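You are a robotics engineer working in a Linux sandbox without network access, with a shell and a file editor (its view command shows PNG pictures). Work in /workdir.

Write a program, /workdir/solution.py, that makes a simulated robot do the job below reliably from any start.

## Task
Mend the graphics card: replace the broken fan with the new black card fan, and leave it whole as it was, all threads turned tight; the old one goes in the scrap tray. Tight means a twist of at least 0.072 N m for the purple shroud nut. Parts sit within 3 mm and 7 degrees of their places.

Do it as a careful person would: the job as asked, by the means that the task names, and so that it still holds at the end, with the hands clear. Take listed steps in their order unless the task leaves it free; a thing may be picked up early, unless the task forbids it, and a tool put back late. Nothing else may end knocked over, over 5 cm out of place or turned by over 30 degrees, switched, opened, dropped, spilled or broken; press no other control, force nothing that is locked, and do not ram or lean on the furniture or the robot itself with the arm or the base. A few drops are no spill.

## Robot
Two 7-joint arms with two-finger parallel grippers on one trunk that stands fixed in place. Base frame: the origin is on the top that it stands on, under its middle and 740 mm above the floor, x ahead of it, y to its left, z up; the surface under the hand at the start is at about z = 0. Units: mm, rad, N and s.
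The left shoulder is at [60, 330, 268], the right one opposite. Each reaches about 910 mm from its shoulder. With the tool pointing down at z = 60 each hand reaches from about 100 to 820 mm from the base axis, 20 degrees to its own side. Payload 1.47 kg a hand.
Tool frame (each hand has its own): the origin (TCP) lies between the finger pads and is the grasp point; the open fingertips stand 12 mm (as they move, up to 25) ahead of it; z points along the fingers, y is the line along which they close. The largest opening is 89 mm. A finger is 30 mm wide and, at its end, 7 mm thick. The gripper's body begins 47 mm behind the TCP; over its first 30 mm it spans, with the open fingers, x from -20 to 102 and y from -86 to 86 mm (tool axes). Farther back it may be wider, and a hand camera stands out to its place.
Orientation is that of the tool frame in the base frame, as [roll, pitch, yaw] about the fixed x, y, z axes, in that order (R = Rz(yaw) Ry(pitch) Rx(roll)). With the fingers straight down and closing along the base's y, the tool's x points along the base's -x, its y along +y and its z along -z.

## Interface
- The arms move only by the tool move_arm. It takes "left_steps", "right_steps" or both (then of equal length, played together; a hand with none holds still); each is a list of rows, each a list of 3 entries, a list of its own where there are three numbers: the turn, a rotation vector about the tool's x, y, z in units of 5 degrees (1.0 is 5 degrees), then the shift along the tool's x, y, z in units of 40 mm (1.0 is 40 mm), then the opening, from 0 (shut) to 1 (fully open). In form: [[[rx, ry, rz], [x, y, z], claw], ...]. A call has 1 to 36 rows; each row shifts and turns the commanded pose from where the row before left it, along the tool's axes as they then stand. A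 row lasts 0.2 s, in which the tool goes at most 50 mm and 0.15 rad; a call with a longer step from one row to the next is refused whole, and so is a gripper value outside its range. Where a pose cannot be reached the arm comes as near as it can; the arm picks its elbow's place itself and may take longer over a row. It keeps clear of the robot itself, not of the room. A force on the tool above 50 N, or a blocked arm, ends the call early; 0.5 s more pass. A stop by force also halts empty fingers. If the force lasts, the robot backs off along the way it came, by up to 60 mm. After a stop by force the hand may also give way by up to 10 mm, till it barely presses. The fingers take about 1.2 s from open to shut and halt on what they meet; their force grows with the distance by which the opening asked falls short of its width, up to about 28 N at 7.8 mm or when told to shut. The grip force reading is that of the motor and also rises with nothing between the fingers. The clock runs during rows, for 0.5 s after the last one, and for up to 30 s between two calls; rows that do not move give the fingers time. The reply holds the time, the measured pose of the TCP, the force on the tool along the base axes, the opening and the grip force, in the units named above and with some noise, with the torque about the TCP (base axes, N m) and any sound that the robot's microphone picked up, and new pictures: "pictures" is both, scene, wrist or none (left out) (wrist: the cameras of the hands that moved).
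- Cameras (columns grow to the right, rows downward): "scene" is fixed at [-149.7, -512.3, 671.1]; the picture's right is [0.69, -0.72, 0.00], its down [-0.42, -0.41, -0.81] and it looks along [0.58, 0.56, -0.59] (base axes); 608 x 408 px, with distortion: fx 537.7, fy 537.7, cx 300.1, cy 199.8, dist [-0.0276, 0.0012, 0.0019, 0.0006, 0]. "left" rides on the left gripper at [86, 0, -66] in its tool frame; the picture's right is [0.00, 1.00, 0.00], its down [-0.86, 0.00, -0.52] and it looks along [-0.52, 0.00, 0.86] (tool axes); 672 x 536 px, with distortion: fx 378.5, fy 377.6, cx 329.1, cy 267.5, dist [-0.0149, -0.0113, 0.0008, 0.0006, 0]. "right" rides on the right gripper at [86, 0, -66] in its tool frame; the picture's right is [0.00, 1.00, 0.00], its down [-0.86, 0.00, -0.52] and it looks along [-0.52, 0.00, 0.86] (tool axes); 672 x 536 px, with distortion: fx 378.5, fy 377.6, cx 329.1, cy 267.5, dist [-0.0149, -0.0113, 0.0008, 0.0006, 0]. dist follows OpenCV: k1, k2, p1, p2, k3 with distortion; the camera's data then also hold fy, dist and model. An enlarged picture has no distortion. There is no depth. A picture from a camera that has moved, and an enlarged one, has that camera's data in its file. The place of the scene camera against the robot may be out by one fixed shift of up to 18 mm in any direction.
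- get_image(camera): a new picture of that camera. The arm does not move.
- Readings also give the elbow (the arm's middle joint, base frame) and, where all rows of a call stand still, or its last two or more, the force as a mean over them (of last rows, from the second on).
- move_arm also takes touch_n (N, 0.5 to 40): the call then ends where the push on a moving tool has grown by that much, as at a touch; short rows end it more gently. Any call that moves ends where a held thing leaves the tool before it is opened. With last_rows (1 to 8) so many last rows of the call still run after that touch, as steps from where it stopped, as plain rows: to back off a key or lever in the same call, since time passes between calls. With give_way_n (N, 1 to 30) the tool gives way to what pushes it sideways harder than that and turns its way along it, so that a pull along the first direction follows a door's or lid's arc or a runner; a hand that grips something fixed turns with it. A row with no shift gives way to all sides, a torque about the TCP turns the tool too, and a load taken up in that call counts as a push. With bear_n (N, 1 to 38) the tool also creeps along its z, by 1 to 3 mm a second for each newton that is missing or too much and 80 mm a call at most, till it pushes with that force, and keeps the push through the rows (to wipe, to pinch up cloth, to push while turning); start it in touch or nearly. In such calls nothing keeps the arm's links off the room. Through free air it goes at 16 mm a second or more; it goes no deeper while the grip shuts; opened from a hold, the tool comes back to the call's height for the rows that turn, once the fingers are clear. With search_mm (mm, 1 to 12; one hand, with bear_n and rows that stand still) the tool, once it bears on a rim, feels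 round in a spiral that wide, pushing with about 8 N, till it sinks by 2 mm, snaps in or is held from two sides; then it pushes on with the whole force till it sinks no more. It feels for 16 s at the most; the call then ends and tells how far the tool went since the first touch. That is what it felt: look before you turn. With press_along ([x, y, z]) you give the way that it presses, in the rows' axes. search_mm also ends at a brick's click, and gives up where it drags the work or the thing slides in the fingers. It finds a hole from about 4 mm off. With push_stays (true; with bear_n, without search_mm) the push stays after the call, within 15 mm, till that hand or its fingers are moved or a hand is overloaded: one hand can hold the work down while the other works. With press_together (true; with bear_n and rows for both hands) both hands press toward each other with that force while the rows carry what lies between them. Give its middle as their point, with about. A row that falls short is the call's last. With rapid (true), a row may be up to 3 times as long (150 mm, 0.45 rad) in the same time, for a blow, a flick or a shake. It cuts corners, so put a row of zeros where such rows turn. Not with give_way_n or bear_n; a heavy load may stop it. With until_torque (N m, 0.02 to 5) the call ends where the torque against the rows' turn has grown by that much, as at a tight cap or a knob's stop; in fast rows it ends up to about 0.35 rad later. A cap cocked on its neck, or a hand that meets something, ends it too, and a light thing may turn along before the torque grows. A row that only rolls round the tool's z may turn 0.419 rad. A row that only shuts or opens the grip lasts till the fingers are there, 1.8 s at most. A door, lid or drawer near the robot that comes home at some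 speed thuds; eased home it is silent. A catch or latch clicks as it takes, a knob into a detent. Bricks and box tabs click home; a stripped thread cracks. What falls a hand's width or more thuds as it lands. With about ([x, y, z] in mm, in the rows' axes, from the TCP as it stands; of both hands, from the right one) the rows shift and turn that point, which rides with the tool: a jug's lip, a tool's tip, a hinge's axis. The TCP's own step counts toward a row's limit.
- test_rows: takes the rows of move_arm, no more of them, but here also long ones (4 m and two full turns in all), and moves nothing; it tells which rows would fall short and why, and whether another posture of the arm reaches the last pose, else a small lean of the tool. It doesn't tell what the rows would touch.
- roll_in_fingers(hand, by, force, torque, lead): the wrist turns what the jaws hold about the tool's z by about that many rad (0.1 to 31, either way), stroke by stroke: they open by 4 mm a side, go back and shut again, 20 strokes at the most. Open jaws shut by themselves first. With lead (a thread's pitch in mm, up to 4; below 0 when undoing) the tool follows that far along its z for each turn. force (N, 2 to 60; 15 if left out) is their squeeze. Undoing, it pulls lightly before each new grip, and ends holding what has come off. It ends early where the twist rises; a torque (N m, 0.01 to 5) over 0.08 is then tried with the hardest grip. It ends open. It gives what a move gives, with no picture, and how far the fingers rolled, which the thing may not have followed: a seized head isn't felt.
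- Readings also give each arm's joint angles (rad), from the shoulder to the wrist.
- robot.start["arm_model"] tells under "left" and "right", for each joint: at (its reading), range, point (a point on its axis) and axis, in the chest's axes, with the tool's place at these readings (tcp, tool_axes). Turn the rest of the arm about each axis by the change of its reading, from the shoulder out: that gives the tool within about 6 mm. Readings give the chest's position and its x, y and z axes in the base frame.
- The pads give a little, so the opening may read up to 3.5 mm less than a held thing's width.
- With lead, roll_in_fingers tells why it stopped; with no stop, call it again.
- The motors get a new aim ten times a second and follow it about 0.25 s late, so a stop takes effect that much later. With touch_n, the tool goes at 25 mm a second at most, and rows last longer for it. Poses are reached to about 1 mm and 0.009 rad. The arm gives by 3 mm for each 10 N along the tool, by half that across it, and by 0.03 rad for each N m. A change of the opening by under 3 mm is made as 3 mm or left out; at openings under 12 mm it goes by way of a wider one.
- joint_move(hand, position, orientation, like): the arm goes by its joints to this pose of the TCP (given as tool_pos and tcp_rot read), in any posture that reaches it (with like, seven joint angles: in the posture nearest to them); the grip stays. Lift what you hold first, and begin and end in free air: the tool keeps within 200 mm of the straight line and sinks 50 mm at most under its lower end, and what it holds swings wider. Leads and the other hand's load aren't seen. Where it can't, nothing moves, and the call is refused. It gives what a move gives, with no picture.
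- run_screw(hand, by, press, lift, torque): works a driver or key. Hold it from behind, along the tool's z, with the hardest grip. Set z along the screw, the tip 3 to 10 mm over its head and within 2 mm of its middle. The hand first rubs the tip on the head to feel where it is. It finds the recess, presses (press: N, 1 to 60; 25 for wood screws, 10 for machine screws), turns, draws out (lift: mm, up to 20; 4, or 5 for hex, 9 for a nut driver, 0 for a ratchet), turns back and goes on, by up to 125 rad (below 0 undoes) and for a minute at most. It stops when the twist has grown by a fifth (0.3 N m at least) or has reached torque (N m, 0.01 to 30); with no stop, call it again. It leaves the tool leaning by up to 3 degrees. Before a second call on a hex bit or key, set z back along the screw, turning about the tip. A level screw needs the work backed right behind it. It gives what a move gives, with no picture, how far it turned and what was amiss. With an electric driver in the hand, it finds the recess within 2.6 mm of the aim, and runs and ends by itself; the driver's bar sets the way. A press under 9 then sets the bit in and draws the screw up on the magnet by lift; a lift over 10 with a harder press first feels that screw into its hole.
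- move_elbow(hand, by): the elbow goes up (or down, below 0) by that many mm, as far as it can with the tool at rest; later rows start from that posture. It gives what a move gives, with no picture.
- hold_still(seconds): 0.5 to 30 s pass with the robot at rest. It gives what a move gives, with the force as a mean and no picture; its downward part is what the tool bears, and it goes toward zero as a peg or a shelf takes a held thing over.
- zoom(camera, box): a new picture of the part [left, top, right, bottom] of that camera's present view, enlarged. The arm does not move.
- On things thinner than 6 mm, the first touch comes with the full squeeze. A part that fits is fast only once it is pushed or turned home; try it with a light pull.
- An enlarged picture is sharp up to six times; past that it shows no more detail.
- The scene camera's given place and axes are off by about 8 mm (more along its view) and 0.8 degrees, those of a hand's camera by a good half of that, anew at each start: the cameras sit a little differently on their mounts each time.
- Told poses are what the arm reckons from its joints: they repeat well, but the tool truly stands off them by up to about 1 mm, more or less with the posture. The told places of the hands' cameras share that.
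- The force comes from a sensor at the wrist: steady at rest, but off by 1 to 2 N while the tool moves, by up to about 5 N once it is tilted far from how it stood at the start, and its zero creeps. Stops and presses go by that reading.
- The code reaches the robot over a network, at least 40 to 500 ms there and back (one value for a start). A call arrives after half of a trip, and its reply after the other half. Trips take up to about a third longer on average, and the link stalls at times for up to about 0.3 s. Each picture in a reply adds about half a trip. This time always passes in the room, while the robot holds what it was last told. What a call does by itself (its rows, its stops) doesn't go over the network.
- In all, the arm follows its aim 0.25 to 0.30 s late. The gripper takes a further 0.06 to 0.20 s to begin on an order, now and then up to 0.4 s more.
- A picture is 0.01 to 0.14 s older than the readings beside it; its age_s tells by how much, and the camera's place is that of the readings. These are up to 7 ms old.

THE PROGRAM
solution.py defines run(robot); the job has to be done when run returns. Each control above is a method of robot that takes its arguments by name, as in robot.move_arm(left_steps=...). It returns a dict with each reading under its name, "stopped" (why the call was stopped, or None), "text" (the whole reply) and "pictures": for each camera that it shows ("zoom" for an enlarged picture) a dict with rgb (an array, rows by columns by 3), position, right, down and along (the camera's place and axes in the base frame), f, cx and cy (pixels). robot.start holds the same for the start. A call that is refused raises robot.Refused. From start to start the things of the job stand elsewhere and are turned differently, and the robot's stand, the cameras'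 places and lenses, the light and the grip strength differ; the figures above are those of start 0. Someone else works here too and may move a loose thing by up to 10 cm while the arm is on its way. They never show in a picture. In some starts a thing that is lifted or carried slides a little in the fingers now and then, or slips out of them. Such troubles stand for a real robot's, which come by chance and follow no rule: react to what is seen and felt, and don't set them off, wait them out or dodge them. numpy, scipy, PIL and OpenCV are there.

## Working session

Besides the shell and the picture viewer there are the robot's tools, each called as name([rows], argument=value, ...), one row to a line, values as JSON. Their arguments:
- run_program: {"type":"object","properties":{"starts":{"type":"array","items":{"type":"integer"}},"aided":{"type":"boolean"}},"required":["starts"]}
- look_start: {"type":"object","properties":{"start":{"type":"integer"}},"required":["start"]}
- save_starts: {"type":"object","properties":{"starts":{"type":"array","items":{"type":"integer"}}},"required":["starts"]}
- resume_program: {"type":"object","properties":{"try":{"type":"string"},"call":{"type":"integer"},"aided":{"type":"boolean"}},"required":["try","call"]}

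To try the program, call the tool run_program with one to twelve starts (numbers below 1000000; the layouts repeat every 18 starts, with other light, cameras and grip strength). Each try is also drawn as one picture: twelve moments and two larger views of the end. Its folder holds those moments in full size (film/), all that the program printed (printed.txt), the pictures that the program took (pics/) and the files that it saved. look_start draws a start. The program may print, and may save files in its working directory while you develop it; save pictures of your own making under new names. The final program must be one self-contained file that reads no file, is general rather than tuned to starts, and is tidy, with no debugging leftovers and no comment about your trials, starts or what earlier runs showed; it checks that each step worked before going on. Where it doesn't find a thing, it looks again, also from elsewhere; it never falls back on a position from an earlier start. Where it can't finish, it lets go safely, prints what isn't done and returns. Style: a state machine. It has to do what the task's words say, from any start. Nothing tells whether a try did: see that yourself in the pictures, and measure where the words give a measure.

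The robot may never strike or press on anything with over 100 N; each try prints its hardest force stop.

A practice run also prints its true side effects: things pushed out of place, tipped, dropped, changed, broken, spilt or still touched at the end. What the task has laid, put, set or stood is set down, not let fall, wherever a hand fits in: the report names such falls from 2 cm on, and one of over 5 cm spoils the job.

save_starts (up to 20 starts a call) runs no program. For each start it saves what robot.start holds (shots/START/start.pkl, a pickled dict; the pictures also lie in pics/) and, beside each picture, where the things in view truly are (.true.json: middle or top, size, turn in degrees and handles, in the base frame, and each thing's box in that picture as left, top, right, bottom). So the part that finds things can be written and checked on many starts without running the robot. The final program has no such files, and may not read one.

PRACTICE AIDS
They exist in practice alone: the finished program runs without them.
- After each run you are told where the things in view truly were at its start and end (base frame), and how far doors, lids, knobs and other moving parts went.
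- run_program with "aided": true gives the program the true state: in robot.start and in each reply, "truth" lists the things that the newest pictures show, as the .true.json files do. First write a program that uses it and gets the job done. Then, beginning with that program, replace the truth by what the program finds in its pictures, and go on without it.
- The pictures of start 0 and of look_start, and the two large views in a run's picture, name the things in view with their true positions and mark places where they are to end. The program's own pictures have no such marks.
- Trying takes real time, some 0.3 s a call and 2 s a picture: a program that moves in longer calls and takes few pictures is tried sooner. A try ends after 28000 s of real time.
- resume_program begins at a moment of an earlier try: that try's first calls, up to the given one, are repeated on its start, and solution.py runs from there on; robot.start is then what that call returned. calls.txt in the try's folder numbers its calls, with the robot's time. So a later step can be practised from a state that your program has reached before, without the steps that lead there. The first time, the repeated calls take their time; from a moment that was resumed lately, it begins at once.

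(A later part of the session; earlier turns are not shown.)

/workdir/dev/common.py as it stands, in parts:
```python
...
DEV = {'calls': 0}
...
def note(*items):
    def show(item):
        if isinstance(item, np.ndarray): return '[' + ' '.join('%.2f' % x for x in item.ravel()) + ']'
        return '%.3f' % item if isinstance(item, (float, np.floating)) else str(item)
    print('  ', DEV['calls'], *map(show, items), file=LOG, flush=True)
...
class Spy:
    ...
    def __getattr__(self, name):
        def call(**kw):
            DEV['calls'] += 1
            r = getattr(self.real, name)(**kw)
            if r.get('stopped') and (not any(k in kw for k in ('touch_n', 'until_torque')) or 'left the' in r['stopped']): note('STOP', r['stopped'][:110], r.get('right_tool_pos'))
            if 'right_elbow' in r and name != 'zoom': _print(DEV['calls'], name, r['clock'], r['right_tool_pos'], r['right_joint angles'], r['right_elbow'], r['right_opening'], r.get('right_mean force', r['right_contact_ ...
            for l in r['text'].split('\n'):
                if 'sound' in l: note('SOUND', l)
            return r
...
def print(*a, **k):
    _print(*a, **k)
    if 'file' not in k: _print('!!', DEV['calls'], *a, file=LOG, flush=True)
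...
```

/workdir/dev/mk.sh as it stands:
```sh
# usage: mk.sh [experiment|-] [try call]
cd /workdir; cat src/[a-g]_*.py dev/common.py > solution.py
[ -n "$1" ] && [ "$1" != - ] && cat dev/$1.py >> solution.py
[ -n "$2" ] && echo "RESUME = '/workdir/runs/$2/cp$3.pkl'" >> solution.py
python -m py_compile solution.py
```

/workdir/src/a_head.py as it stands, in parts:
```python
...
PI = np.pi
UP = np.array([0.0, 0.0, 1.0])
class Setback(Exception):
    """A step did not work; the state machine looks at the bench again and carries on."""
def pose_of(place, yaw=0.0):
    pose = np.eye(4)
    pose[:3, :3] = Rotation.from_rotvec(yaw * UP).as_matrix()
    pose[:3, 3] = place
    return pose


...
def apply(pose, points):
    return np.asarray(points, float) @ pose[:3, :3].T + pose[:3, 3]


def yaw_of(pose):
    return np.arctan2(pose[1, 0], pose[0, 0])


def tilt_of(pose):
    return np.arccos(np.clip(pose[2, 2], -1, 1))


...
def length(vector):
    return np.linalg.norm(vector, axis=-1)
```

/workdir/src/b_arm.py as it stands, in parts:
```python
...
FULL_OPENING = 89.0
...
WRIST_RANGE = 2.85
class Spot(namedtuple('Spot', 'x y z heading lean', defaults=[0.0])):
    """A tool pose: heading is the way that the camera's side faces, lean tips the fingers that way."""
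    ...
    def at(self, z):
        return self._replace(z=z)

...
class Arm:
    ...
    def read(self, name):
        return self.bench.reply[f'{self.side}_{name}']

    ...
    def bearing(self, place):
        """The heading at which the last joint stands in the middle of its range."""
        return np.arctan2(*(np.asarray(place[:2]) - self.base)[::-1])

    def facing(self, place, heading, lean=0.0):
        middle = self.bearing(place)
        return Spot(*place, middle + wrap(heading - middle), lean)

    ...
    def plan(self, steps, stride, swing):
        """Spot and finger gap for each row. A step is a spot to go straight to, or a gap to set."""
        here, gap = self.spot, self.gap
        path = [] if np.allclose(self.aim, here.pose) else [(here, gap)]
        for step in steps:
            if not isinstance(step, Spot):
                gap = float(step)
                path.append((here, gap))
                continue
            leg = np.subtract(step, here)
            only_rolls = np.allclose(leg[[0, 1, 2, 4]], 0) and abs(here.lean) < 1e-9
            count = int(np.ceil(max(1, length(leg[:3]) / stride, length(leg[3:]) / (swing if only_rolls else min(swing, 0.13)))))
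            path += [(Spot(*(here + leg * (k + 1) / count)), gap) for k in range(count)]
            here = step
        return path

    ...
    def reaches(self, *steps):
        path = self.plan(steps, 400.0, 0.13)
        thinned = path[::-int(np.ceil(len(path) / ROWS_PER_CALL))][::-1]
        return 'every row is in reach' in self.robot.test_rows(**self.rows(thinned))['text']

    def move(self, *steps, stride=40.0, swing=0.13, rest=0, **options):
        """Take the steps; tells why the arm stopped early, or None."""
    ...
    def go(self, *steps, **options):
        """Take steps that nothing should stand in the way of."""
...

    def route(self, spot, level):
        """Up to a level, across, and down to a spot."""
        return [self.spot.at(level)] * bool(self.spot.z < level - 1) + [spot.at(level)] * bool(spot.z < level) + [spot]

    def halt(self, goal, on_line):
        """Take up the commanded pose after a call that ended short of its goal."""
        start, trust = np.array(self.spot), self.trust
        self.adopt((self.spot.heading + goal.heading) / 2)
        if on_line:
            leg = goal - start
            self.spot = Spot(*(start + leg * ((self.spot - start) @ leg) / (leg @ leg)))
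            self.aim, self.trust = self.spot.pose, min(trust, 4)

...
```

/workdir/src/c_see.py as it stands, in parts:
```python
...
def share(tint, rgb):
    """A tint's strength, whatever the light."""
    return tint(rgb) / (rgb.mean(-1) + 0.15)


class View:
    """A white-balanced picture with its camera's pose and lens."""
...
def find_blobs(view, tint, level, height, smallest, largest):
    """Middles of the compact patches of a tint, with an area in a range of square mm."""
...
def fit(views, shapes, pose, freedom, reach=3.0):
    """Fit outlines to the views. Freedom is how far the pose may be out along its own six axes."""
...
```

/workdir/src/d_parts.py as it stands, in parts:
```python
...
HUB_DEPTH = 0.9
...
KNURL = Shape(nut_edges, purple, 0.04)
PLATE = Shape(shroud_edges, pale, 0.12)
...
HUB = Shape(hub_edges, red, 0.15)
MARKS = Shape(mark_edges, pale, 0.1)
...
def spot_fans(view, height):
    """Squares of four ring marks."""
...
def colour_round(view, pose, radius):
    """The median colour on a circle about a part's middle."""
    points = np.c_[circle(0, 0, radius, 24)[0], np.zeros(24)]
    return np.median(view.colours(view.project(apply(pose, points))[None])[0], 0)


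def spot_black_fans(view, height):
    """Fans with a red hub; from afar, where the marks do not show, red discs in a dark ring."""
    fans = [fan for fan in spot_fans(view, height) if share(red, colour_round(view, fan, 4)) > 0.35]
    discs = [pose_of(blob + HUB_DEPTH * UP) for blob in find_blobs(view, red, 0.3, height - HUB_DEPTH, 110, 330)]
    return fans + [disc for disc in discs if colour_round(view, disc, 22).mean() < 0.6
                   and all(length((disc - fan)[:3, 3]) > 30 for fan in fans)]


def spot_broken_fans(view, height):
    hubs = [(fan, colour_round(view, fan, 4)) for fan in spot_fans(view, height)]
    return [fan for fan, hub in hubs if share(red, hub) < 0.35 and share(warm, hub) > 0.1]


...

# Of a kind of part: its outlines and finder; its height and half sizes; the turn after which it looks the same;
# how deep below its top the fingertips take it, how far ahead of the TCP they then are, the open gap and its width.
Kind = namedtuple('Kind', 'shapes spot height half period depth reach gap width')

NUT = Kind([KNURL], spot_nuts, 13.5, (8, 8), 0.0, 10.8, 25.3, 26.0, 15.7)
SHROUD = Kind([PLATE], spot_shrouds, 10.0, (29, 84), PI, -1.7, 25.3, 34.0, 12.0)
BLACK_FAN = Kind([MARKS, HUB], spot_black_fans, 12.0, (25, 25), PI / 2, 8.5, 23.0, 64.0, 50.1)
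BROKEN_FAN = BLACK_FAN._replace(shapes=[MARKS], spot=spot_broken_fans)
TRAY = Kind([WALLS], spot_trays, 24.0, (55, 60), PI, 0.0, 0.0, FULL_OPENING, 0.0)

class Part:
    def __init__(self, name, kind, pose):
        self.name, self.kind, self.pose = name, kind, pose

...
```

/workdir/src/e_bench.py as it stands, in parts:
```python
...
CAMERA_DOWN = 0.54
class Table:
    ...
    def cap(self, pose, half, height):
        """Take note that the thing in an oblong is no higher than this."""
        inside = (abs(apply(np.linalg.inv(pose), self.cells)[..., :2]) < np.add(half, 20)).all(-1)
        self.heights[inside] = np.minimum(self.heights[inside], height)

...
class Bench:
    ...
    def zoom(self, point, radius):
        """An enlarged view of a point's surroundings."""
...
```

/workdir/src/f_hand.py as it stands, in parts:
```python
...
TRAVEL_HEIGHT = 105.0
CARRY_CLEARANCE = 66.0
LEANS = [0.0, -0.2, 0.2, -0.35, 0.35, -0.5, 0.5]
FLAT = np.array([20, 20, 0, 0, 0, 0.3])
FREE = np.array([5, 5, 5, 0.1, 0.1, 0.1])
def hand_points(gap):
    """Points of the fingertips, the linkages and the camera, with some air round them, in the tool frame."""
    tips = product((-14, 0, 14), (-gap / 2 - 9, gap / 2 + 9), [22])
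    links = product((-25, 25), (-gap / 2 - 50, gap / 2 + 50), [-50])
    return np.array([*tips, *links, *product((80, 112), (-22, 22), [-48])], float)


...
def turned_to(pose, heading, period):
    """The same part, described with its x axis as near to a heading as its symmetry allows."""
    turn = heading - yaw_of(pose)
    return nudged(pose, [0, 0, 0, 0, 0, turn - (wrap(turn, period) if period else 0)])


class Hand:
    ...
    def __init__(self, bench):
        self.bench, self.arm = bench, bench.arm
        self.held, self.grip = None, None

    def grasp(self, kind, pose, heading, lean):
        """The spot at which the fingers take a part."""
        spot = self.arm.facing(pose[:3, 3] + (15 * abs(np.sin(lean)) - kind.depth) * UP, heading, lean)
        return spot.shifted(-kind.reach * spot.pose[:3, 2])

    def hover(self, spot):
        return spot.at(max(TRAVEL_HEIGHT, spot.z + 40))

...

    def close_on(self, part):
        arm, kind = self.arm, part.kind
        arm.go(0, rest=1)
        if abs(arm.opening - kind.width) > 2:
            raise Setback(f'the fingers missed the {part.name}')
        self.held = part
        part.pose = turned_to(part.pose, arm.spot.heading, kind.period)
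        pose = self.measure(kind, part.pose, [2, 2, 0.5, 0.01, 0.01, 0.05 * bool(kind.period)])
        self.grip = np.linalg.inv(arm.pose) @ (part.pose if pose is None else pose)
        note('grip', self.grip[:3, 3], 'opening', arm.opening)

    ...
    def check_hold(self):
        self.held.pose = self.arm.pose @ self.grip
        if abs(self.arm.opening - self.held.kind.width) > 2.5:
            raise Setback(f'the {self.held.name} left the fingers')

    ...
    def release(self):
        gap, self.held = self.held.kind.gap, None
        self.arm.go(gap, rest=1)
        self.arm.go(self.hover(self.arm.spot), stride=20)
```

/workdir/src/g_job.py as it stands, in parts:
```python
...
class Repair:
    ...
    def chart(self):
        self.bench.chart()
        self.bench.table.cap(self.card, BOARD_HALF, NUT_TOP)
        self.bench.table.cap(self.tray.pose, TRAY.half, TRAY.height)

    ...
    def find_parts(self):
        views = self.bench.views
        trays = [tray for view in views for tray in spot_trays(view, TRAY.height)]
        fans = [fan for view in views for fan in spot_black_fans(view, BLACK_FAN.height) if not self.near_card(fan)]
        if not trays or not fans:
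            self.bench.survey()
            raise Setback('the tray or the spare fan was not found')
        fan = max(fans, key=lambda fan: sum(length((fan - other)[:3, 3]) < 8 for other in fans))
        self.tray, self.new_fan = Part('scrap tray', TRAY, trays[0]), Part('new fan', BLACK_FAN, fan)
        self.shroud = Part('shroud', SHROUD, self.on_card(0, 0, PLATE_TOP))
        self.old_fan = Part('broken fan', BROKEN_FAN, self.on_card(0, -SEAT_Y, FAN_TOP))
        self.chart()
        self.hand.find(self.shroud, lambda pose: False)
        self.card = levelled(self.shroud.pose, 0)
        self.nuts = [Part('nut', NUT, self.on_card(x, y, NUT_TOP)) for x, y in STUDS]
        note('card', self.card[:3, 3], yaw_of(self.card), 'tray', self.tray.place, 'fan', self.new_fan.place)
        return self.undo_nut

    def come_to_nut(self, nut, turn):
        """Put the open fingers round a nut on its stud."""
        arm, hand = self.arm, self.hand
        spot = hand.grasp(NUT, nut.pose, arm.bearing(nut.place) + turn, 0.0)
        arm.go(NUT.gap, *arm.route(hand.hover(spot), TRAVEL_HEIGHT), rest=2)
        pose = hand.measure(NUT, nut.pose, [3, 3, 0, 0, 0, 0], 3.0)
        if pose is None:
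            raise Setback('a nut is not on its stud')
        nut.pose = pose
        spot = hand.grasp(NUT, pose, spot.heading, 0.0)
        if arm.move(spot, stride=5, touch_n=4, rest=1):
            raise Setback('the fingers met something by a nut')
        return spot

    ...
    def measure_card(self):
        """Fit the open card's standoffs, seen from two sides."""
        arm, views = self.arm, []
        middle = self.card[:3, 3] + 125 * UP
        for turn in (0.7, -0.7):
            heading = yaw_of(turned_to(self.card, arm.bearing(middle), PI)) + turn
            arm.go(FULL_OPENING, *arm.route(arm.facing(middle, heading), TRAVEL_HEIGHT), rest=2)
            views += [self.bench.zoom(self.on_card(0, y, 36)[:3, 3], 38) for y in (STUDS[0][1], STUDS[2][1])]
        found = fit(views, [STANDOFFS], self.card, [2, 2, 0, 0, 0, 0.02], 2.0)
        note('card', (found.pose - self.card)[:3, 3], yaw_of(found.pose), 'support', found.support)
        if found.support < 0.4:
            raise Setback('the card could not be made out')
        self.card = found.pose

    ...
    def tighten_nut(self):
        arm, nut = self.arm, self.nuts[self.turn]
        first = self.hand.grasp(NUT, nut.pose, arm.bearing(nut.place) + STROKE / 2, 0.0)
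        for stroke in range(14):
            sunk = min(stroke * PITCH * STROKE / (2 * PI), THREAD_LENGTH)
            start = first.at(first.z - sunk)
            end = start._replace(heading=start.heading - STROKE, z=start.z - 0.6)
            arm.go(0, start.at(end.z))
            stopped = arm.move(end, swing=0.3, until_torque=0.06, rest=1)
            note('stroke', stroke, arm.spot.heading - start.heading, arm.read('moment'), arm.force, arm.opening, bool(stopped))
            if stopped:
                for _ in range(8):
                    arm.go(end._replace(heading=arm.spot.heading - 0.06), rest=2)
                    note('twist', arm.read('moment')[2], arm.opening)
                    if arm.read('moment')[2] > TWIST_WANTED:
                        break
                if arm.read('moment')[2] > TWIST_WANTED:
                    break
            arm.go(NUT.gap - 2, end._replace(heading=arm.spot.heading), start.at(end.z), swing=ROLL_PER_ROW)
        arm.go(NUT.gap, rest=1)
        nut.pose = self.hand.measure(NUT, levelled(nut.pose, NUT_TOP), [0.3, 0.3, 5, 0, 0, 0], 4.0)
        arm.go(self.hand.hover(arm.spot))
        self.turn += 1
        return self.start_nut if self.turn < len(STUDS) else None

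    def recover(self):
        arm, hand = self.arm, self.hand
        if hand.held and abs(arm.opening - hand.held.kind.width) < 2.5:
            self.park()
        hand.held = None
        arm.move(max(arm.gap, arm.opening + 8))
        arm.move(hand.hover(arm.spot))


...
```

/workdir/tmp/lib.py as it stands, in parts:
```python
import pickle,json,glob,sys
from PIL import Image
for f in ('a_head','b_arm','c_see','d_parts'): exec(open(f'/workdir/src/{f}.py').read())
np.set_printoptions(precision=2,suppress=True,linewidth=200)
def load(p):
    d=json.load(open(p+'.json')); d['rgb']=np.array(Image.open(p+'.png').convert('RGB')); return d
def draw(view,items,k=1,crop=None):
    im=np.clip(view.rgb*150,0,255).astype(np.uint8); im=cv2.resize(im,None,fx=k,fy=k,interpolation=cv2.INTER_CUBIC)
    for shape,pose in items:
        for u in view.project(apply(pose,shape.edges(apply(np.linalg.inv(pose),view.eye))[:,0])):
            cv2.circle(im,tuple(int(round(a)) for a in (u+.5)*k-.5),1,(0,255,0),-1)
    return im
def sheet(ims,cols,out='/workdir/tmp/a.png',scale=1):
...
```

View /workdir/tmp/a.png

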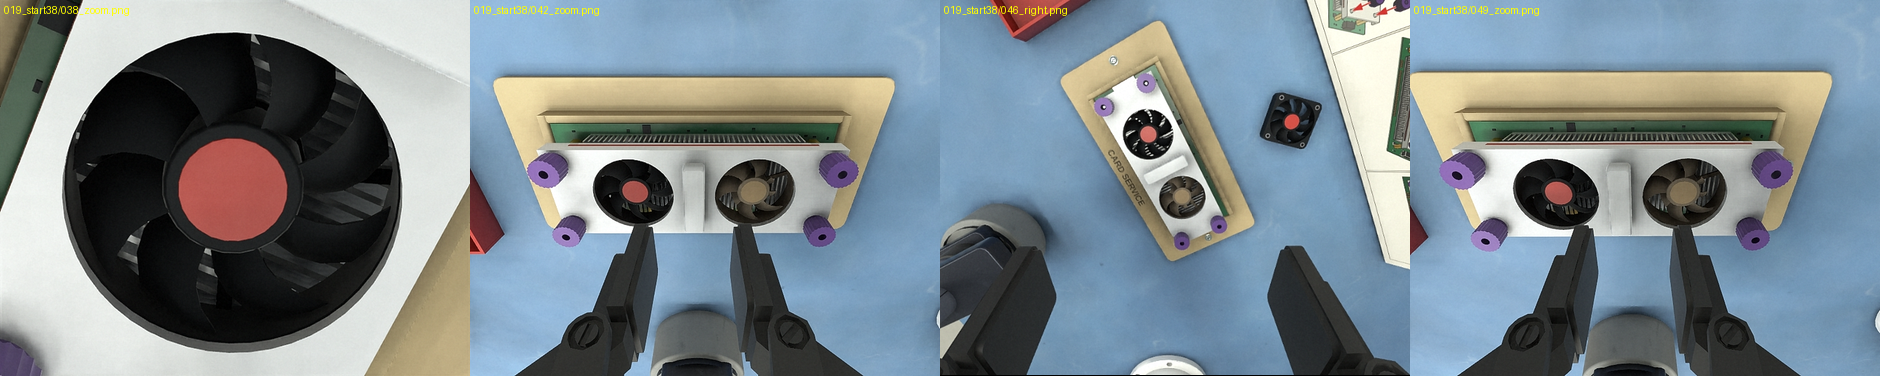

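```bash
cd /workdir && python - <<'E'
s=open('src/b_arm.py').read()
a=s.index('    def route('); b=s.index('    def halt(')
s=s[:a]+'''    def route(self, spot, level):
        """Up to a level at least, across, and down to a spot."""
        level = max(level, self.spot.z, spot.z)
        return [self.spot.at(level)] * bool(self.spot.z < level - 0.1) + [spot.at(level)] + [spot] * bool(spot.z < level - 0.1)

'''+s[b:]
s=s.replace("gap = float(step)","gap = min(float(step), FULL_OPENING)")
open('src/b_arm.py','w').write(s)

s=open('src/d_parts.py').read()
s=s.replace("'shapes spot height half period depth reach gap width'","'shapes spot slack height half period depth reach gap width'")
s=s.replace("spot_nuts, 13.5","spot_nuts, 3.0, 13.5").replace("spot_shrouds, 10.0","spot_shrouds, 7.0, 10.0").replace("spot_black_fans, 12.0","spot_black_fans, 1.2, 12.0").replace("spot_trays, 24.0","spot_trays, 8.0, 24.0")
s=s.replace("its outlines and finder; its height","its outlines, its finder and how far off a fit may begin; its height")
a=s.index('def spot_black_fans'); b=s.index('def spot_broken_fans')
s=s[:a]+'''def spot_black_fans(view, height):
    return [fan for fan in spot_fans(view, height) if share(red, colour_round(view, fan, 4)) > 0.35]


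def spot_red_hubs(view, height):
    """From afar, where its marks do not show, a black fan is a red disc in a dark ring."""
    discs = [pose_of(blob + HUB_DEPTH * UP) for blob in find_blobs(view, red, 0.3, height - HUB_DEPTH, 110, 330)]
    return [disc for disc in discs if colour_round(view, disc, 22).mean() < 0.6]


'''+s[b:]
open('src/d_parts.py','w').write(s)

s=open('src/f_hand.py').read()
a=s.index('    def hover('); b=s.index('    def close_on(')
s=s[:a]+'''    def hover(self, kind, spot):
        """The spot over a grasp from which the camera sees the whole part."""
        return spot.at(spot.z + kind.depth - kind.reach + LOOK_HEIGHT)

    def route(self, spot, level=TRAVEL_HEIGHT):
        """The lowest way to a spot on which the hand is clear of all that stands on the table."""
        arm, points = self.arm, hand_points(self.arm.gap)
        for level in np.arange(level, ABOVE_ALL + 40, 40):
            ends = [end.at(max(level, arm.spot.z, spot.z)) for end in (arm.spot, spot)]
            if not self.bench.table.clash(np.array([apply(Spot(*step).pose, points) for step in np.linspace(*ends, 20)])).any():
                break
        return arm.route(spot, level)

    def stance(self, kind, pose):
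        """The most upright grasp that is within reach and keeps the hand clear of other things."""
        arm, options = self.arm, []
        middle, step = arm.bearing(pose[:3, 3]), kind.period or PI / 6
        for heading, lean in product(np.arange(yaw_of(pose), yaw_of(pose) + 6.2, step), LEANS):
            spot = self.grasp(kind, pose, heading, lean)
            if abs(spot.heading - middle) < WRIST_RANGE:
                clash = self.bench.table.clash(apply(spot.pose, hand_points(kind.gap)))
                options.append((clash + 100 * abs(lean) + abs(spot.heading - middle), spot))
        for _, spot in sorted(options):
            if arm.reaches(*self.route(self.hover(kind, spot)), spot):
                return spot
        return None

    def measure(self, kind, pose, freedom, reach=2.0):
        """Fit a part's outlines to a close view, or None if they are not there."""
        view = self.bench.zoom(pose[:3, 3], max(kind.half) * 1.2 + 6)
        found = fit([view], kind.shapes, pose, freedom, reach)
        note('measure', found.pose[:3, 3], 'off', (found.pose - pose)[:3, 3], 'tilt', tilt_of(found.pose), 'support', found.support)
        return found.pose if found.support > 0.55 else None

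    def pick_out(self, part, view, near, others):
        """The pose of the part of this kind that a view shows nearest to a place, or None."""
        kind = part.kind
        guesses = sorted(kind.spot(view, near[2]), key=lambda guess: length(guess[:3, 3] - near))
        for guess in guesses[:4] + [part.pose]:
            found = fit([view], kind.shapes, guess, FREE if kind.period else FLAT, kind.slack)
            note('sight', part.name, found.pose[:3, 3], 'off', (found.pose - part.pose)[:3, 3], 'tilt', tilt_of(found.pose), 'support', found.support)
            if found.support > 0.55 and -4 < found.pose[2, 3] - kind.height < 65 and not others(found.pose):
                return turned_to(found.pose, yaw_of(part.pose), kind.period)
        return None

    def examine(self, part, others):
        """Go over where a part was last seen; tells whether it is there."""
        kind = part.kind
        for _ in range(3):
            self.spot = self.stance(kind, part.pose)
            if self.spot is None:
                return False
            self.arm.go(kind.gap, *self.route(self.hover(kind, self.spot)), rest=2)
            pose = self.pick_out(part, self.bench.zoom(part.place, max(kind.half) * 1.3 + 15), part.place, others)
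            if pose is None:
                return False
            moved, part.pose = length(pose[:3, 3] - part.place), pose
            if moved < 8:
                return True
        return False

    def search(self, part, others):
        """Look through enlarged views from above, round where a part was last; tells whether it was seen."""
        arm, middle = self.arm, part.place * [1, 1, 0]
        tiles = sorted(product((-130, 0, 130), (-130, 0, 130), [part.kind.height]), key=length)
        for turn in (0.0, 2.0, -2.0):
            outward = arm.bearing(middle)
            over = [*arm.base + np.clip(length(middle[:2] - arm.base), 330, 600) * np.array([np.cos(outward), np.sin(outward)]), ABOVE_ALL]
            steps = arm.route(Spot(*over, outward + turn, CAMERA_DOWN), ABOVE_ALL)
            if not arm.reaches(*steps):
                continue
            arm.go(FULL_OPENING, *steps, rest=2)
            for tile in tiles:
                pose = self.pick_out(part, self.bench.zoom(middle + tile, max(90, 1.5 * max(part.kind.half))), middle + tile, others)
                if pose is not None:
                    part.pose = pose
                    self.bench.table.cap(pose, part.kind.half, pose[2, 3])
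                    return True
        return False

    def find(self, part, others=lambda pose: False):
        """End over a part with its pose known. Others tells the poses of like parts."""
        if part.lost or not self.examine(part, others):
            part.lost = True
            if not (self.search(part, others) and self.examine(part, others)):
                raise Setback(f'the {part.name} was not found')
        part.lost = False

    def take(self, part):
        """Take the part that has just been found."""
        arm, kind = self.arm, part.kind
        pose = turned_to(part.pose, self.spot.heading, kind.period)
        spot = self.grasp(kind, pose, yaw_of(pose), self.spot.lean)
        arm.go(spot.at(spot.z + 35))
        if arm.move(spot, stride=5, touch_n=4, rest=1):
            raise Setback(f'the fingers met something by the {part.name}')
        self.close_on(part)

'''+s[b:]
s=s.replace("CARRY_CLEARANCE","LOOK_HEIGHT = 95.0\nABOVE_ALL = 330.0\nCARRY_CLEARANCE",1)
s=s.replace("self.held, self.grip = None, None","self.held = self.grip = self.spot = None")
s=s.replace("self.arm.go(self.hover(self.arm.spot), stride=20)","self.rise()\n\n    def rise(self):\n        self.arm.go(self.arm.spot.at(max(TRAVEL_HEIGHT, self.arm.spot.z)), stride=20)")
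s=s.replace("            raise Setback(f'the {self.held.name} left","            self.held.lost = True\n            raise Setback(f'the {self.held.name} left")
open('src/f_hand.py','w').write(s)

s=open('src/d_parts.py').read()
s=s.replace("self.name, self.kind, self.pose = name, kind, pose","self.name, self.kind, self.pose, self.lost = name, kind, pose, False")
open('src/d_parts.py','w').write(s)

s=open('src/g_job.py').read()
s=s.replace(", lambda pose: False)",")")
s=s.replace("spot_black_fans(view, BLACK_FAN.height)","spot_red_hubs(view, BLACK_FAN.height)")
s=s.replace("        self.chart()\n","        self.chart()\n        self.new_fan.lost = True\n        self.bench.table.cap(fan, (35, 35), BLACK_FAN.height)\n")
s=s.replace("*arm.route(hand.hover(spot), TRAVEL_HEIGHT), rest=2)","*hand.route(spot.at(spot.z + 45)), rest=2)")
s=s.replace("arm.go(self.hand.hover(arm.spot))","self.hand.rise()").replace("arm.move(hand.hover(arm.spot))","hand.rise()")
s=s.replace("*arm.route(arm.facing(middle, heading), TRAVEL_HEIGHT)","*self.hand.route(arm.facing(middle, heading))")
s=s.replace("arm.move(max(arm.gap, arm.opening + 8))","arm.move(max(arm.gap, arm.opening + 8, 24))")
open('src/g_job.py','w').write(s)
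E
sh dev/mk.sh
```

```text
(no output)
```

run_program(starts=[38])

```text
start 38: the program ran to its end; ended at 790 s after 419 calls; force stops 0; side effects: none; picture: runs/020_start38/film.png
truly, at the start (base frame, mm): black card fan middle [230.0, 36.0, 36.0], turned -90.0 degrees; black card fan middle [367.0, -24.0, 6.0], turned 139.0 degrees; white fan shroud middle [230.0, 0.0, 45.0], turned -90.0 degrees; purple shroud nut middle [209.0, 76.0, 52.0], turned -90.0 degrees; purple shroud nut middle [251.0, 76.0, 52.0], turned -90.0 degrees; purple shroud nut middle [209.0, -76.0, 52.0], turned -90.0 degrees; purple shroud nut middle [251.0, -76.0, 52.0], turned -90.0 degrees; broken fan middle [230.0, -36.0, 36.0], turned -90.0 degrees; scrap tray top [215.0, 230.0, 4.0], turned -90.0 degrees; graphics card leaflet middle [517.0, -47.0, 133.0], turned -90.0 degrees; twin fan card middle [230.0, 0.0, 34.0], turned -90.0 degrees; scrap tray middle [215.0, 230.0, 12.0], turned -90.0 degrees; blue controller card middle [290.0, 463.0, 36.0], turned -90.0 degrees; yellow backup module middle [180.0, 445.0, 20.0], turned -90.0 degrees
truly, at the end (base frame, mm): black card fan middle [230.0, 35.0, 36.0], turned -90.0 degrees; black card fan middle [229.0, -37.0, 36.0], turned 90.0 degrees; white fan shroud middle [229.0, -1.0, 45.0], turned -90.0 degrees; purple shroud nut middle [140.0, 134.0, 7.0], turned 1.0 degrees; purple shroud nut middle [304.0, 150.0, 7.0], turned -8.0 degrees; purple shroud nut middle [210.0, -160.0, 7.0], turned -29.0 degrees; broken fan middle [215.0, 229.0, 10.0], turned -90.0 degrees; scrap tray top [215.0, 230.0, 4.0], turned -90.0 degrees; twin fan card middle [230.0, 0.0, 34.0], turned -90.0 degrees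; scrap tray middle [215.0, 230.0, 12.0], turned -90.0 degrees; graphics card leaflet middle [517.0, -47.0, 133.0], turned -90.0 degrees; blue controller card middle [290.0, 463.0, 36.0], turned -90.0 degrees; white air filter middle [265.0, 560.0, 35.0], turned -90.0 degrees; white air filter middle [315.0, 560.0, 35.0], turned -90.0 degrees; yellow backup module middle [180.0, 445.0, 20.0], turned -90.0 degrees
seat_fan: the new fan was not found
fit_shroud: the card could not be made out
fit_shroud: the card could not be made out
fit_shroud: the card could not be made out
fit_shroud: the card could not be made out
fit_shroud: the card could not be made out
```

```bash
cd /workdir; cut -c1-170 runs/020_start38/log.txt | head -130; awk '{gsub(/[\[\],]/,""); print $1,$2,$4,$5,$6,"J",$7,$8,$9,$10,$11,$12,$13}' runs/020_start38/trace.txt | head -24
```

```text
== clear_view turn 0 call 0 t 0.0
== find_card turn 0 call 4 t 9.1
   31 mount [3.32 -1.30 6.83] scatter 0.082 9
== find_parts turn 0 call 31 t 57.8
   34 sight shroud [230.85 0.26 45.50] off [1.39 1.40 0.50] tilt 0.034 support 0.589
   34 card [230.85 0.26 0.00] 0.001 tray [215.69 225.18 24.00] fan [368.34 -23.61 12.00]
== undo_nut turn 0 call 34 t 63.5
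   36 measure [209.30 -76.23 58.50] off [-0.67 -0.47 -0.00] tilt 0.000 support 1.000
   61 tug 7 -2.250 15.200
   66 tug 8 -0.240 15.600
   68 measure [208.46 -75.51 64.95] off [-0.94 0.19 -0.05] tilt 0.000 support 0.375
   68 grip [-0.03 -0.01 14.20] opening 15.600
== park_nut turn 0 call 68 t 152.8
   69 park nut [210.00 -160.00 13.50]
   72 measure [211.63 -158.86 79.28] off [1.53 1.43 -0.22] tilt 0.088 support 0.484
   74 lowered [0.51 0.03 0.50] [0.10 -0.10 0.00]
== undo_nut turn 1 call 76 t 166.8
   78 measure [251.68 -76.65 58.50] off [-0.28 -0.95 -0.00] tilt 0.000 support 0.984
   103 tug 7 -4.450 14.700
   108 tug 8 -0.350 15.200
   110 measure [250.44 -76.34 65.19] off [-1.26 0.26 -0.11] tilt 0.001 support 0.406
   110 grip [-0.03 -0.05 14.20] opening 15.200
== park_nut turn 1 call 110 t 258.6
   111 park nut [255.00 -160.00 13.50]
   114 measure [256.18 -159.22 78.75] off [1.21 1.10 -0.35] tilt 0.115 support 0.500
   116 lowered [0.67 0.47 1.00] [-0.30 -0.30 0.20]
== undo_nut turn 2 call 118 t 272.8
   120 measure [251.79 75.48 58.50] off [0.05 -0.81 -0.00] tilt 0.000 support 1.000
   145 tug 7 -2.330 14.700
   150 tug 8 0.140 15.200
   152 measure [251.21 75.48 65.06] off [-0.49 -0.12 -0.04] tilt 0.000 support 0.453
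   152 grip [0.00 -0.05 14.20] opening 15.200
== park_nut turn 2 call 152 t 363.4
   153 park nut [305.00 150.00 13.50]
   156 measure [305.04 151.05 80.26] off [0.73 1.23 0.36] tilt 0.107 support 0.484
   158 lowered [-0.39 0.23 0.30] [-0.30 -0.80 0.60]
== undo_nut turn 3 call 160 t 377.2
   162 measure [209.75 75.47 58.50] off [0.01 -0.76 -0.00] tilt 0.000 support 0.969
   187 tug 7 -1.900 15.200
   192 tug 8 0.080 15.600
   194 measure [209.38 75.76 65.13] off [-0.32 0.16 0.03] tilt 0.000 support 0.453
   194 grip [-0.00 -0.02 14.20] opening 15.600
== park_nut turn 3 call 194 t 467.1
   195 park nut [140.00 135.00 13.50]
   198 measure [140.31 137.23 79.26] off [0.38 1.73 -0.04] tilt 0.110 support 0.516
   200 lowered [0.40 0.07 0.20] [-0.30 -0.30 0.80]
== lift_shroud turn 4 call 202 t 480.6
   205 sight shroud [231.50 -0.54 45.35] off [0.64 -0.80 -0.15] tilt 0.018 support 0.715
   209 measure [231.61 0.08 45.40] off [0.11 0.62 0.06] tilt 0.013 support 0.538
   209 grip [0.20 0.73 25.95] opening 12.100
   210 park shroud [115.00 0.00 10.00]
   213 measure [114.69 -0.37 74.09] off [-0.37 0.27 -0.36] tilt 0.006 support 0.563
   213 slid [-0.36 0.27 -0.36] [0.00 -0.01 -0.01]
   215 lowered [-0.34 0.46 0.86] [-0.40 0.10 0.60]
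== lift_shroud turn 4 call 217 t 502.3
   220 sight shroud [115.24 0.96 10.44] off [0.58 0.50 -0.41] tilt 0.021 support 0.709
== scrap_fan turn 4 call 220 t 504.4
   224 sight scrap tray [214.93 230.22 23.80] off [-0.76 5.04 -0.20] tilt 0.002 support 1.000
   227 sight broken fan [230.91 -36.47 41.99] off [1.45 0.67 -0.01] tilt 0.002 support 1.000
   231 measure [230.91 -36.31 41.99] off [-0.00 0.16 0.00] tilt 0.002 support 1.000
   231 grip [0.49 0.18 14.81] opening 49.900
   234 measure [214.38 229.53 78.11] off [-0.03 -0.47 0.02] tilt 0.001 support 1.000
   234 slid [-0.47 0.03 0.02] [0.00 -0.00 0.00]
   236 lowered [0.17 -0.41 0.49] [-0.90 -0.10 0.70]
== scrap_fan turn 4 call 238 t 533.1
   241 sight scrap tray [214.66 230.40 23.93] off [-0.27 0.18 0.13] tilt 0.002 support 1.000
   244 sight broken fan [214.84 229.62 16.51] off [-0.26 -0.19 0.02] tilt 0.001 support 1.000
== seat_fan turn 4 call 244 t 543.7
   250 card [0.15 -0.74 0.00] -0.000 support 0.729
   253 sight new fan [367.27 -24.67 12.44] off [-1.06 -1.05 0.44] tilt 0.003 support 0.400
   254 sight new fan [230.49 35.12 40.94] off [-137.85 58.74 28.94] tilt 0.002 support 1.000
   254 sight new fan [259.47 27.61 98.18] off [-108.87 51.23 86.18] tilt 0.340 support 0.300
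   254 sight new fan [367.26 -24.68 12.17] off [-1.08 -1.06 0.17] tilt 0.001 support 0.484
   255 sight new fan [367.29 -24.67 12.17] off [-1.04 -1.05 0.17] tilt 0.001 support 0.484
   256 sight new fan [367.22 -24.76 12.16] off [-1.12 -1.14 0.16] tilt 0.000 support 0.478
   257 sight new fan [367.19 -24.74 12.13] off [-1.15 -1.13 0.13] tilt 0.000 support 0.429
   258 sight new fan [368.34 -23.61 12.00] off [0.00 0.00 0.00] tilt 0.000 support 0.000
   259 sight new fan [368.34 -23.61 12.00] off [0.00 0.00 0.00] tilt 0.000 support 0.000
   260 sight new fan [368.34 -23.61 12.00] off [0.00 0.00 0.00] tilt 0.000 support 0.000
   261 sight new fan [368.34 -23.61 12.00] off [0.00 0.00 0.00] tilt 0.000 support 0.000
   264 sight new fan [367.17 -24.76 12.52] off [-1.17 -1.15 0.52] tilt 0.004 support 0.400
   265 sight new fan [230.63 35.09 41.23] off [-137.70 58.71 29.23] tilt 0.008 support 1.000
   265 sight new fan [368.34 -23.61 12.00] off [0.00 0.00 0.00] tilt 0.000 support 0.000
   266 sight new fan [368.34 -23.61 12.00] off [0.00 0.00 0.00] tilt 0.000 support 0.000
   267 sight new fan [368.34 -23.61 12.00] off [0.00 0.00 0.00] tilt 0.000 support 0.000
   268 sight new fan [368.34 -23.61 12.00] off [0.00 0.00 0.00] tilt 0.000 support 0.000
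   269 sight new fan [368.34 -23.61 12.00] off [0.00 0.00 0.00] tilt 0.000 support 0.000
   270 sight new fan [231.13 34.86 42.78] off [-137.21 58.48 30.78] tilt 0.009 support 1.000
   270 sight new fan [368.34 -23.61 12.00] off [0.00 0.00 0.00] tilt 0.000 support 0.000
   271 sight new fan [368.34 -23.61 12.00] off [0.00 0.00 0.00] tilt 0.000 support 0.000
   272 sight new fan [368.34 -23.61 12.00] off [0.00 0.00 0.00] tilt 0.000 support 0.000
   275 sight new fan [367.37 -24.92 12.18] off [-0.97 -1.31 0.18] tilt 0.002 support 0.400
   276 sight new fan [368.34 -23.61 12.00] off [0.00 0.00 0.00] tilt 0.000 support 0.000
   277 sight new fan [368.34 -23.61 12.00] off [0.00 0.00 0.00] tilt 0.000 support 0.000
   278 sight new fan [368.34 -23.61 12.00] off [0.00 0.00 0.00] tilt 0.000 support 0.000
   279 sight new fan [368.34 -23.61 12.00] off [0.00 0.00 0.00] tilt 0.000 support 0.000
   280 sight new fan [368.34 -23.61 12.00] off [0.00 0.00 0.00] tilt 0.000 support 0.000
   281 sight new fan [231.07 34.67 42.04] off [-137.27 58.28 30.04] tilt 0.007 support 1.000
   281 sight new fan [368.34 -23.61 12.00] off [0.00 0.00 0.00] tilt 0.000 support 0.000
   282 sight new fan [368.34 -23.61 12.00] off [0.00 0.00 0.00] tilt 0.000 support 0.000
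   283 sight new fan [368.34 -23.61 12.00] off [0.00 0.00 0.00] tilt 0.000 support 0.000
!! 283 seat_fan: the new fan was not found
== seat_fan turn 4 call 285 t 587.6
   291 card [-0.17 0.21 0.00] 0.003 support 0.708
   294 sight new fan [367.66 -24.37 12.37] off [-0.68 -0.76 0.37] tilt 0.005 support 0.400
   295 sight new fan [231.22 35.33 41.81] off [-137.12 58.95 29.81] tilt 0.005 support 1.000
   295 sight new fan [367.68 -24.41 12.15] off [-0.66 -0.79 0.15] tilt 0.000 support 0.484
   296 sight new fan [367.69 -24.41 12.08] off [-0.65 -0.79 0.08] tilt 0.001 support 0.517
   297 sight new fan [367.61 -24.47 12.10] off [-0.73 -0.86 0.10] tilt 0.000 support 0.478
   298 sight new fan [367.61 -24.43 12.11] off [-0.73 -0.81 0.11] tilt 0.000 support 0.429
   299 sight new fan [368.34 -23.61 12.00] off [0.00 0.00 0.00] tilt 0.000 support 0.000
   300 sight new fan [368.34 -23.61 12.00] off [0.00 0.00 0.00] tilt 0.000 support 0.000
   301 sight new fan [368.34 -23.61 12.00] off [0.00 0.00 0.00] tilt 0.000 support 0.000
   302 sight new fan [368.34 -23.61 12.00] off [0.00 0.00 0.00] tilt 0.000 support 0.000
   305 sight new fan [367.30 -24.63 12.48] off [-1.04 -1.01 0.48] tilt 0.003 support 0.400
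   306 sight new fan [230.73 35.24 41.10] off [-137.61 58.85 29.10] tilt 0.003 support 1.000
   306 sight new fan [368.34 -23.61 12.00] off [0.00 0.00 0.00] tilt 0.000 support 0.000
   307 sight new fan [368.34 -23.61 12.00] off [0.00 0.00 0.00] tilt 0.000 support 0.000
   308 sight new fan [368.34 -23.61 12.00] off [0.00 0.00 0.00] tilt 0.000 support 0.000
   309 sight new fan [368.34 -23.61 12.00] off [0.00 0.00 0.00] tilt 0.000 support 0.000
   310 sight new fan [368.34 -23.61 12.00] off [0.00 0.00 0.00] tilt 0.000 support 0.000
   311 sight new fan [230.79 35.22 41.06] off [-137.55 58.84 29.06] tilt 0.003 support 1.000
   311 sight new fan [368.34 -23.61 12.00] off [0.00 0.00 0.00] tilt 0.000 support 0.000
   312 sight new fan [368.34 -23.61 12.00] off [0.00 0.00 0.00] tilt 0.000 support 0.000
   313 sight new fan [368.34 -23.61 12.00] off [0.00 0.00 0.00] tilt 0.000 support 0.000
   316 sight new fan [367.77 -24.70 11.85] off [-0.56 -1.09 -0.15] tilt 0.125 support 0.938
   320 sight new fan [366.98 -24.26 12.29] off [-0.79 0.45 0.44] tilt 0.003 support 1.000
   324 measure [367.78 -23.80 12.36] off [0.80 0.46 0.06] tilt 0.003 support 1.000
   324 grip [-0.42 0.13 14.54] opening 49.900
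   327 measure [231.08 -36.15 78.30] off [-0.17 0.29 -0.06] tilt 0.003 support 1.000
1 move_arm 432.7 -162.0 400.2 J 1.449 -0.339 -0.819 1.761 -0.246 1.613 -2.496
2 move_arm 433.1 -162.2 399.5 J 1.449 -0.337 -0.82 1.761 -0.244 1.613 -2.498
3 joint_move 433.1 -162.2 399.5 J 1.449 -0.339 -0.82 1.761 -0.244 1.613 -2.498
4 joint_move 299.8 -100.2 400.2 J 0.586 -0.101 -0.045 1.669 0.295 2.032 -2.525
5 move_arm 299.9 -100.3 400.1 J 0.586 -0.101 -0.047 1.669 0.295 2.032 -2.525
7 move_arm 328.1 -310.7 400.4 J -0.904 -1.246 0.658 2.272 0.286 1.553 0.744
8 move_arm 330.0 -330.3 399.5 J -1.112 -1.196 0.744 2.157 0.262 1.677 0.991
10 move_arm 329.2 -99.4 400.3 J -0.298 -1.112 0.684 2.292 0.508 1.274 0.209
12 move_arm 279.6 60.4 400.0 J 0.243 -0.511 0.503 2.117 0.689 1.169 -1.012
14 move_arm 224.6 42.0 191.1 J 0.525 -0.204 0.606 2.332 0.138 0.981 -2.412
16 move_arm 306.1 59.5 130.5 J 0.454 0.117 0.562 2.224 -0.086 0.819 -2.384
18 move_arm 228.9 32.8 95.4 J 0.508 -0.012 0.628 2.478 0.01 0.67 -2.328
20 move_arm 164.0 6.0 109.9 J 0.468 -0.286 0.819 2.621 0.311 0.742 -0.92
22 move_arm 230.8 36.2 94.9 J 0.307 0.005 0.827 2.464 -0.003 0.674 -0.817
24 move_arm 254.2 -29.5 111.2 J 0.162 -0.269 0.848 2.601 0.304 0.744 0.414
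26 move_arm 230.0 36.6 95.7 J 0.103 0.003 1.033 2.463 -0.002 0.675 0.784
28 move_arm 229.6 36.2 96.2 J 0.129 0.0 1.007 2.463 0.003 0.679 2.278
30 move_arm 230.1 36.3 191.2 J 0.188 -0.284 0.899 2.334 0.265 1.005 2.066
33 move_arm 229.7 -1.3 139.9 J 0.407 -0.262 0.681 2.527 0.225 0.833 0.918
35 move_arm 209.8 -76.1 118.3 J 0.276 -0.592 0.805 2.773 0.543 0.887 1.876
37 move_arm 208.8 -76.5 73.6 J 0.227 -0.433 0.909 2.824 0.557 0.677 1.892
38 move_arm 208.9 -76.4 73.7 J 0.229 -0.433 0.909 2.824 0.559 0.677 1.892
39 move_arm 208.9 -76.3 73.8 J 0.991 -0.295 0.054 2.852 0.028 0.586 -2.323
40 move_arm 209.4 -76.0 72.5 J 0.229 -0.429 0.911 2.827 0.564 0.667 1.89
```

```bash
cd /workdir && cut -c1-170 runs/020_start38/log.txt | sed -n 131,165p; ls runs/020_start38/pics/*.png | xargs -n1 basename | sed 's/_zoom.png//' | tr '\n' ' '
```

```text
   327 slid [0.29 0.17 -0.06] [-0.00 0.00 -0.00]
   329 lowered [0.30 0.42 2.25] [-0.70 -0.70 0.10]
   330 STOP stopped in row 1 (right hand): it sank and bears again, or is held from two sides; the commanded pose is now t [229.3, -36.4, 56.8]
   330 felt [-1.57 -0.55 0.26] [-0.56 -0.42 5.77] ['clock: 660.2', 'the right tool went since the first touch: [-1.8, -1.0, -2.2]', 'stopped in row 1 (right hand): it san
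== seat_fan turn 4 call 332 t 663.5
   338 card [-1.17 0.19 0.00] 0.004 support 0.760
   341 sight new fan [229.34 -36.62 42.12] off [-0.03 0.20 -0.14] tilt 0.002 support 1.000
== fit_shroud turn 4 call 341 t 678.4
   344 sight shroud [114.99 1.30 10.69] off [-0.26 0.33 0.24] tilt 0.023 support 0.728
   350 card [0.07 -0.19 0.00] -0.001 support 0.734
   353 sight shroud [115.42 1.31 10.75] off [0.43 0.01 0.06] tilt 0.023 support 0.715
   357 measure [115.09 1.39 10.57] off [-0.33 0.08 -0.18] tilt 0.014 support 0.576
   357 grip [-0.06 -0.43 27.13] opening 12.100
   360 measure [230.02 -0.74 75.70] off [-0.00 -0.18 -0.07] tilt 0.008 support 0.589
   360 slid [-0.00 -0.18 -0.07] [-0.01 -0.00 0.00]
   362 lowered [0.77 0.25 0.88] [-0.50 -0.20 0.40]
== fit_shroud turn 4 call 364 t 715.2
   367 sight shroud [230.45 -0.61 45.58] off [-0.05 -0.59 -0.29] tilt 0.027 support 0.766
   373 card [1.22 1.04 -0.00] -0.014 support 0.036
!! 373 fit_shroud: the card could not be made out
== fit_shroud turn 4 call 375 t 729.1
   378 sight shroud [230.32 -0.28 45.44] off [-0.13 0.33 -0.15] tilt 0.024 support 0.759
   384 card [-1.75 -0.18 0.00] 0.000 support 0.052
!! 384 fit_shroud: the card could not be made out
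== fit_shroud turn 4 call 386 t 744.3
   389 sight shroud [230.25 -0.76 45.76] off [-0.07 -0.48 0.32] tilt 0.035 support 0.747
   395 card [-1.19 -0.19 0.00] 0.000 support 0.052
!! 395 fit_shroud: the card could not be made out
== fit_shroud turn 4 call 397 t 759.6
   400 sight shroud [230.33 -0.39 45.65] off [0.08 0.37 -0.11] tilt 0.032 support 0.766
   406 card [0.13 0.67 0.00] -0.006 support 0.042
!! 406 fit_shroud: the card could not be made out
== fit_shroud turn 4 call 408 t 774.9
   411 sight shroud [230.17 -0.19 45.71] off [-0.16 0.20 0.06] tilt 0.030 support 0.753
   417 card [-1.33 -0.15 0.00] -0.000 support 0.057
000_left.png 000_right.png 000_scene.png 007_right.png 011_right.png 014_right.png 016_right.png 019 021 023 026 028 031 033 036 038 042 044 086 091 098 137 141 148 185 189 196 231 235 243 247 251 259 263 266 270 273 281 284 286 287 289 290 293 294 295 297 298 299 300 301 302 305 306 307 308 309 310 311 312 313 316 317 318 319 320 321 322 323 324 329 330 332 333 336 337 338 339 340 341 342 343 344 347 348 349 350 351 352 353 354 355 359 363 367 370 378 379 381 382 385 388 390 391 393 394 398 402 405 412 414 415 417 418 423 426 427 429 430 435 437 438 440 441 446 448 449 451 452 458 460 461 463 464 
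```

```bash
cd /workdir && cat >> dev/common.py <<'E'
FITS = []
_view_init = View.__init__
def _tagged(self, picture, mount, gains):
    _view_init(self, picture, mount, gains); self.tag = DEV.get('pic', 0); DEV['cal'] = (mount, gains)
View.__init__ = _tagged
_fit = fit
def fit(views, shapes, pose, freedom, reach=3.0):
    found = _fit(views, shapes, pose, freedom, reach)
    names = [[k for k, v in globals().items() if v is s][0] for s in shapes]
    with open('fits.pkl', 'ab') as f: pickle.dump(dict(call=DEV['calls'], pics=[v.tag for v in views], cal=DEV['cal'], shapes=names, pose=pose, freedom=freedom, reach=reach, found=found.pose, support=found.support, by=sys._getframe(1).f_code.co_name, up=sys._getframe(2).f_code.co_name), f)
    return found
E
python - <<'E'
s=open('dev/common.py').read()
s=s.replace("            if 'right_elbow' in r","            if r.get('pictures'): DEV['pic'] = DEV.get('pic', 0) + 1\n            if 'right_elbow' in r")
open('dev/common.py','w').write(s)
E
cat >> tmp/lib.py <<'E'
import zlib,io,os
def cal_of(run):
    class Any:
        def __init__(s,*a,**k): pass
    class Ld(pickle.Unpickler):
        def persistent_load(s,k): return None if k in('ROBOT','NONE') else globals().get(k,Any)
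    f=max(glob.glob(f'/workdir/runs/{run}/cp*.pkl'),key=lambda p:int(os.path.basename(p)[2:-4]))
    r,_=Ld(io.BytesIO(zlib.decompress(open(f,'rb').read()))).load(); return r.bench.mount,r.bench.gains
def pics_of(run): return sorted((p[:-4] for p in glob.glob(f'/workdir/runs/{run}/pics/*.png') if not os.path.basename(p).startswith('000')),key=lambda p:int(os.path.basename(p).split('_')[0]))
def fits_of(run):
    f=open(f'/workdir/runs/{run}/fits.pkl','rb'); out=[]; P=pics_of(run)
    while 1:
        try: r=pickle.load(f)
        except EOFError: return out
        r['files']=[P[k-1] for k in r['pics']]; r['run']=run; out.append(r)
def views_of(r): return [View(load(p),*r['cal']) for p in r['files']]
def shapes_of(r): return [globals()[n] for n in r['shapes']]
def rv(p): return Rotation.from_matrix(p[:3,:3]).as_rotvec()
E
cat > tmp/t10.py <<'E'
exec(open('tmp/lib.py').read())
M,G=cal_of('020_start38'); L=lambda n:View(load(f'runs/020_start38/pics/{n}_zoom'),M,G); ims=[]
for n,sh,p,fr,re in (('086',[KNURL],[209.4,-75.7,65],[2,2,0,0,0,0],2),('091',[KNURL],[210.1,-160.3,79.5],[2,2,0,0,0,0],2),('042',[PLATE],[230.3,0,45],[3,3,0,0,0,.02],3),('259',[PLATE],[115.2,1,10],[3,3,0,0,0,.02],3),('251',[PLATE],[114.7,-.3,74.3],[3,3,0,0,0,.02],3),('298',[MARKS,HUB],[367.3,-24.6,12],[3,3,0,0,0,.2],1.2)):
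    v=L(n); P=pose_of(p,np.radians(49) if n=='298' else 0); f=fit([v],sh,P,fr,re); print(n,f.pose[:3,3],f.support); ims.append(draw(v,[(s,f.pose) for s in sh]))
sheet(ims,3,scale=.95)
E
python tmp/t10.py
```

```text
086 [208.33 -75.54  65.  ] 0.40625
091 [ 211.37 -159.45   79.5 ] 0.40625
042 [229.79   0.46  45.  ] 0.4620253164556962
259 [114.48   1.02  10.  ] 0.5949367088607594
251 [115.12   0.03  74.3 ] 0.5506329113924051
298 [367.16 -24.73  12.  ] 0.9259259259259259
```

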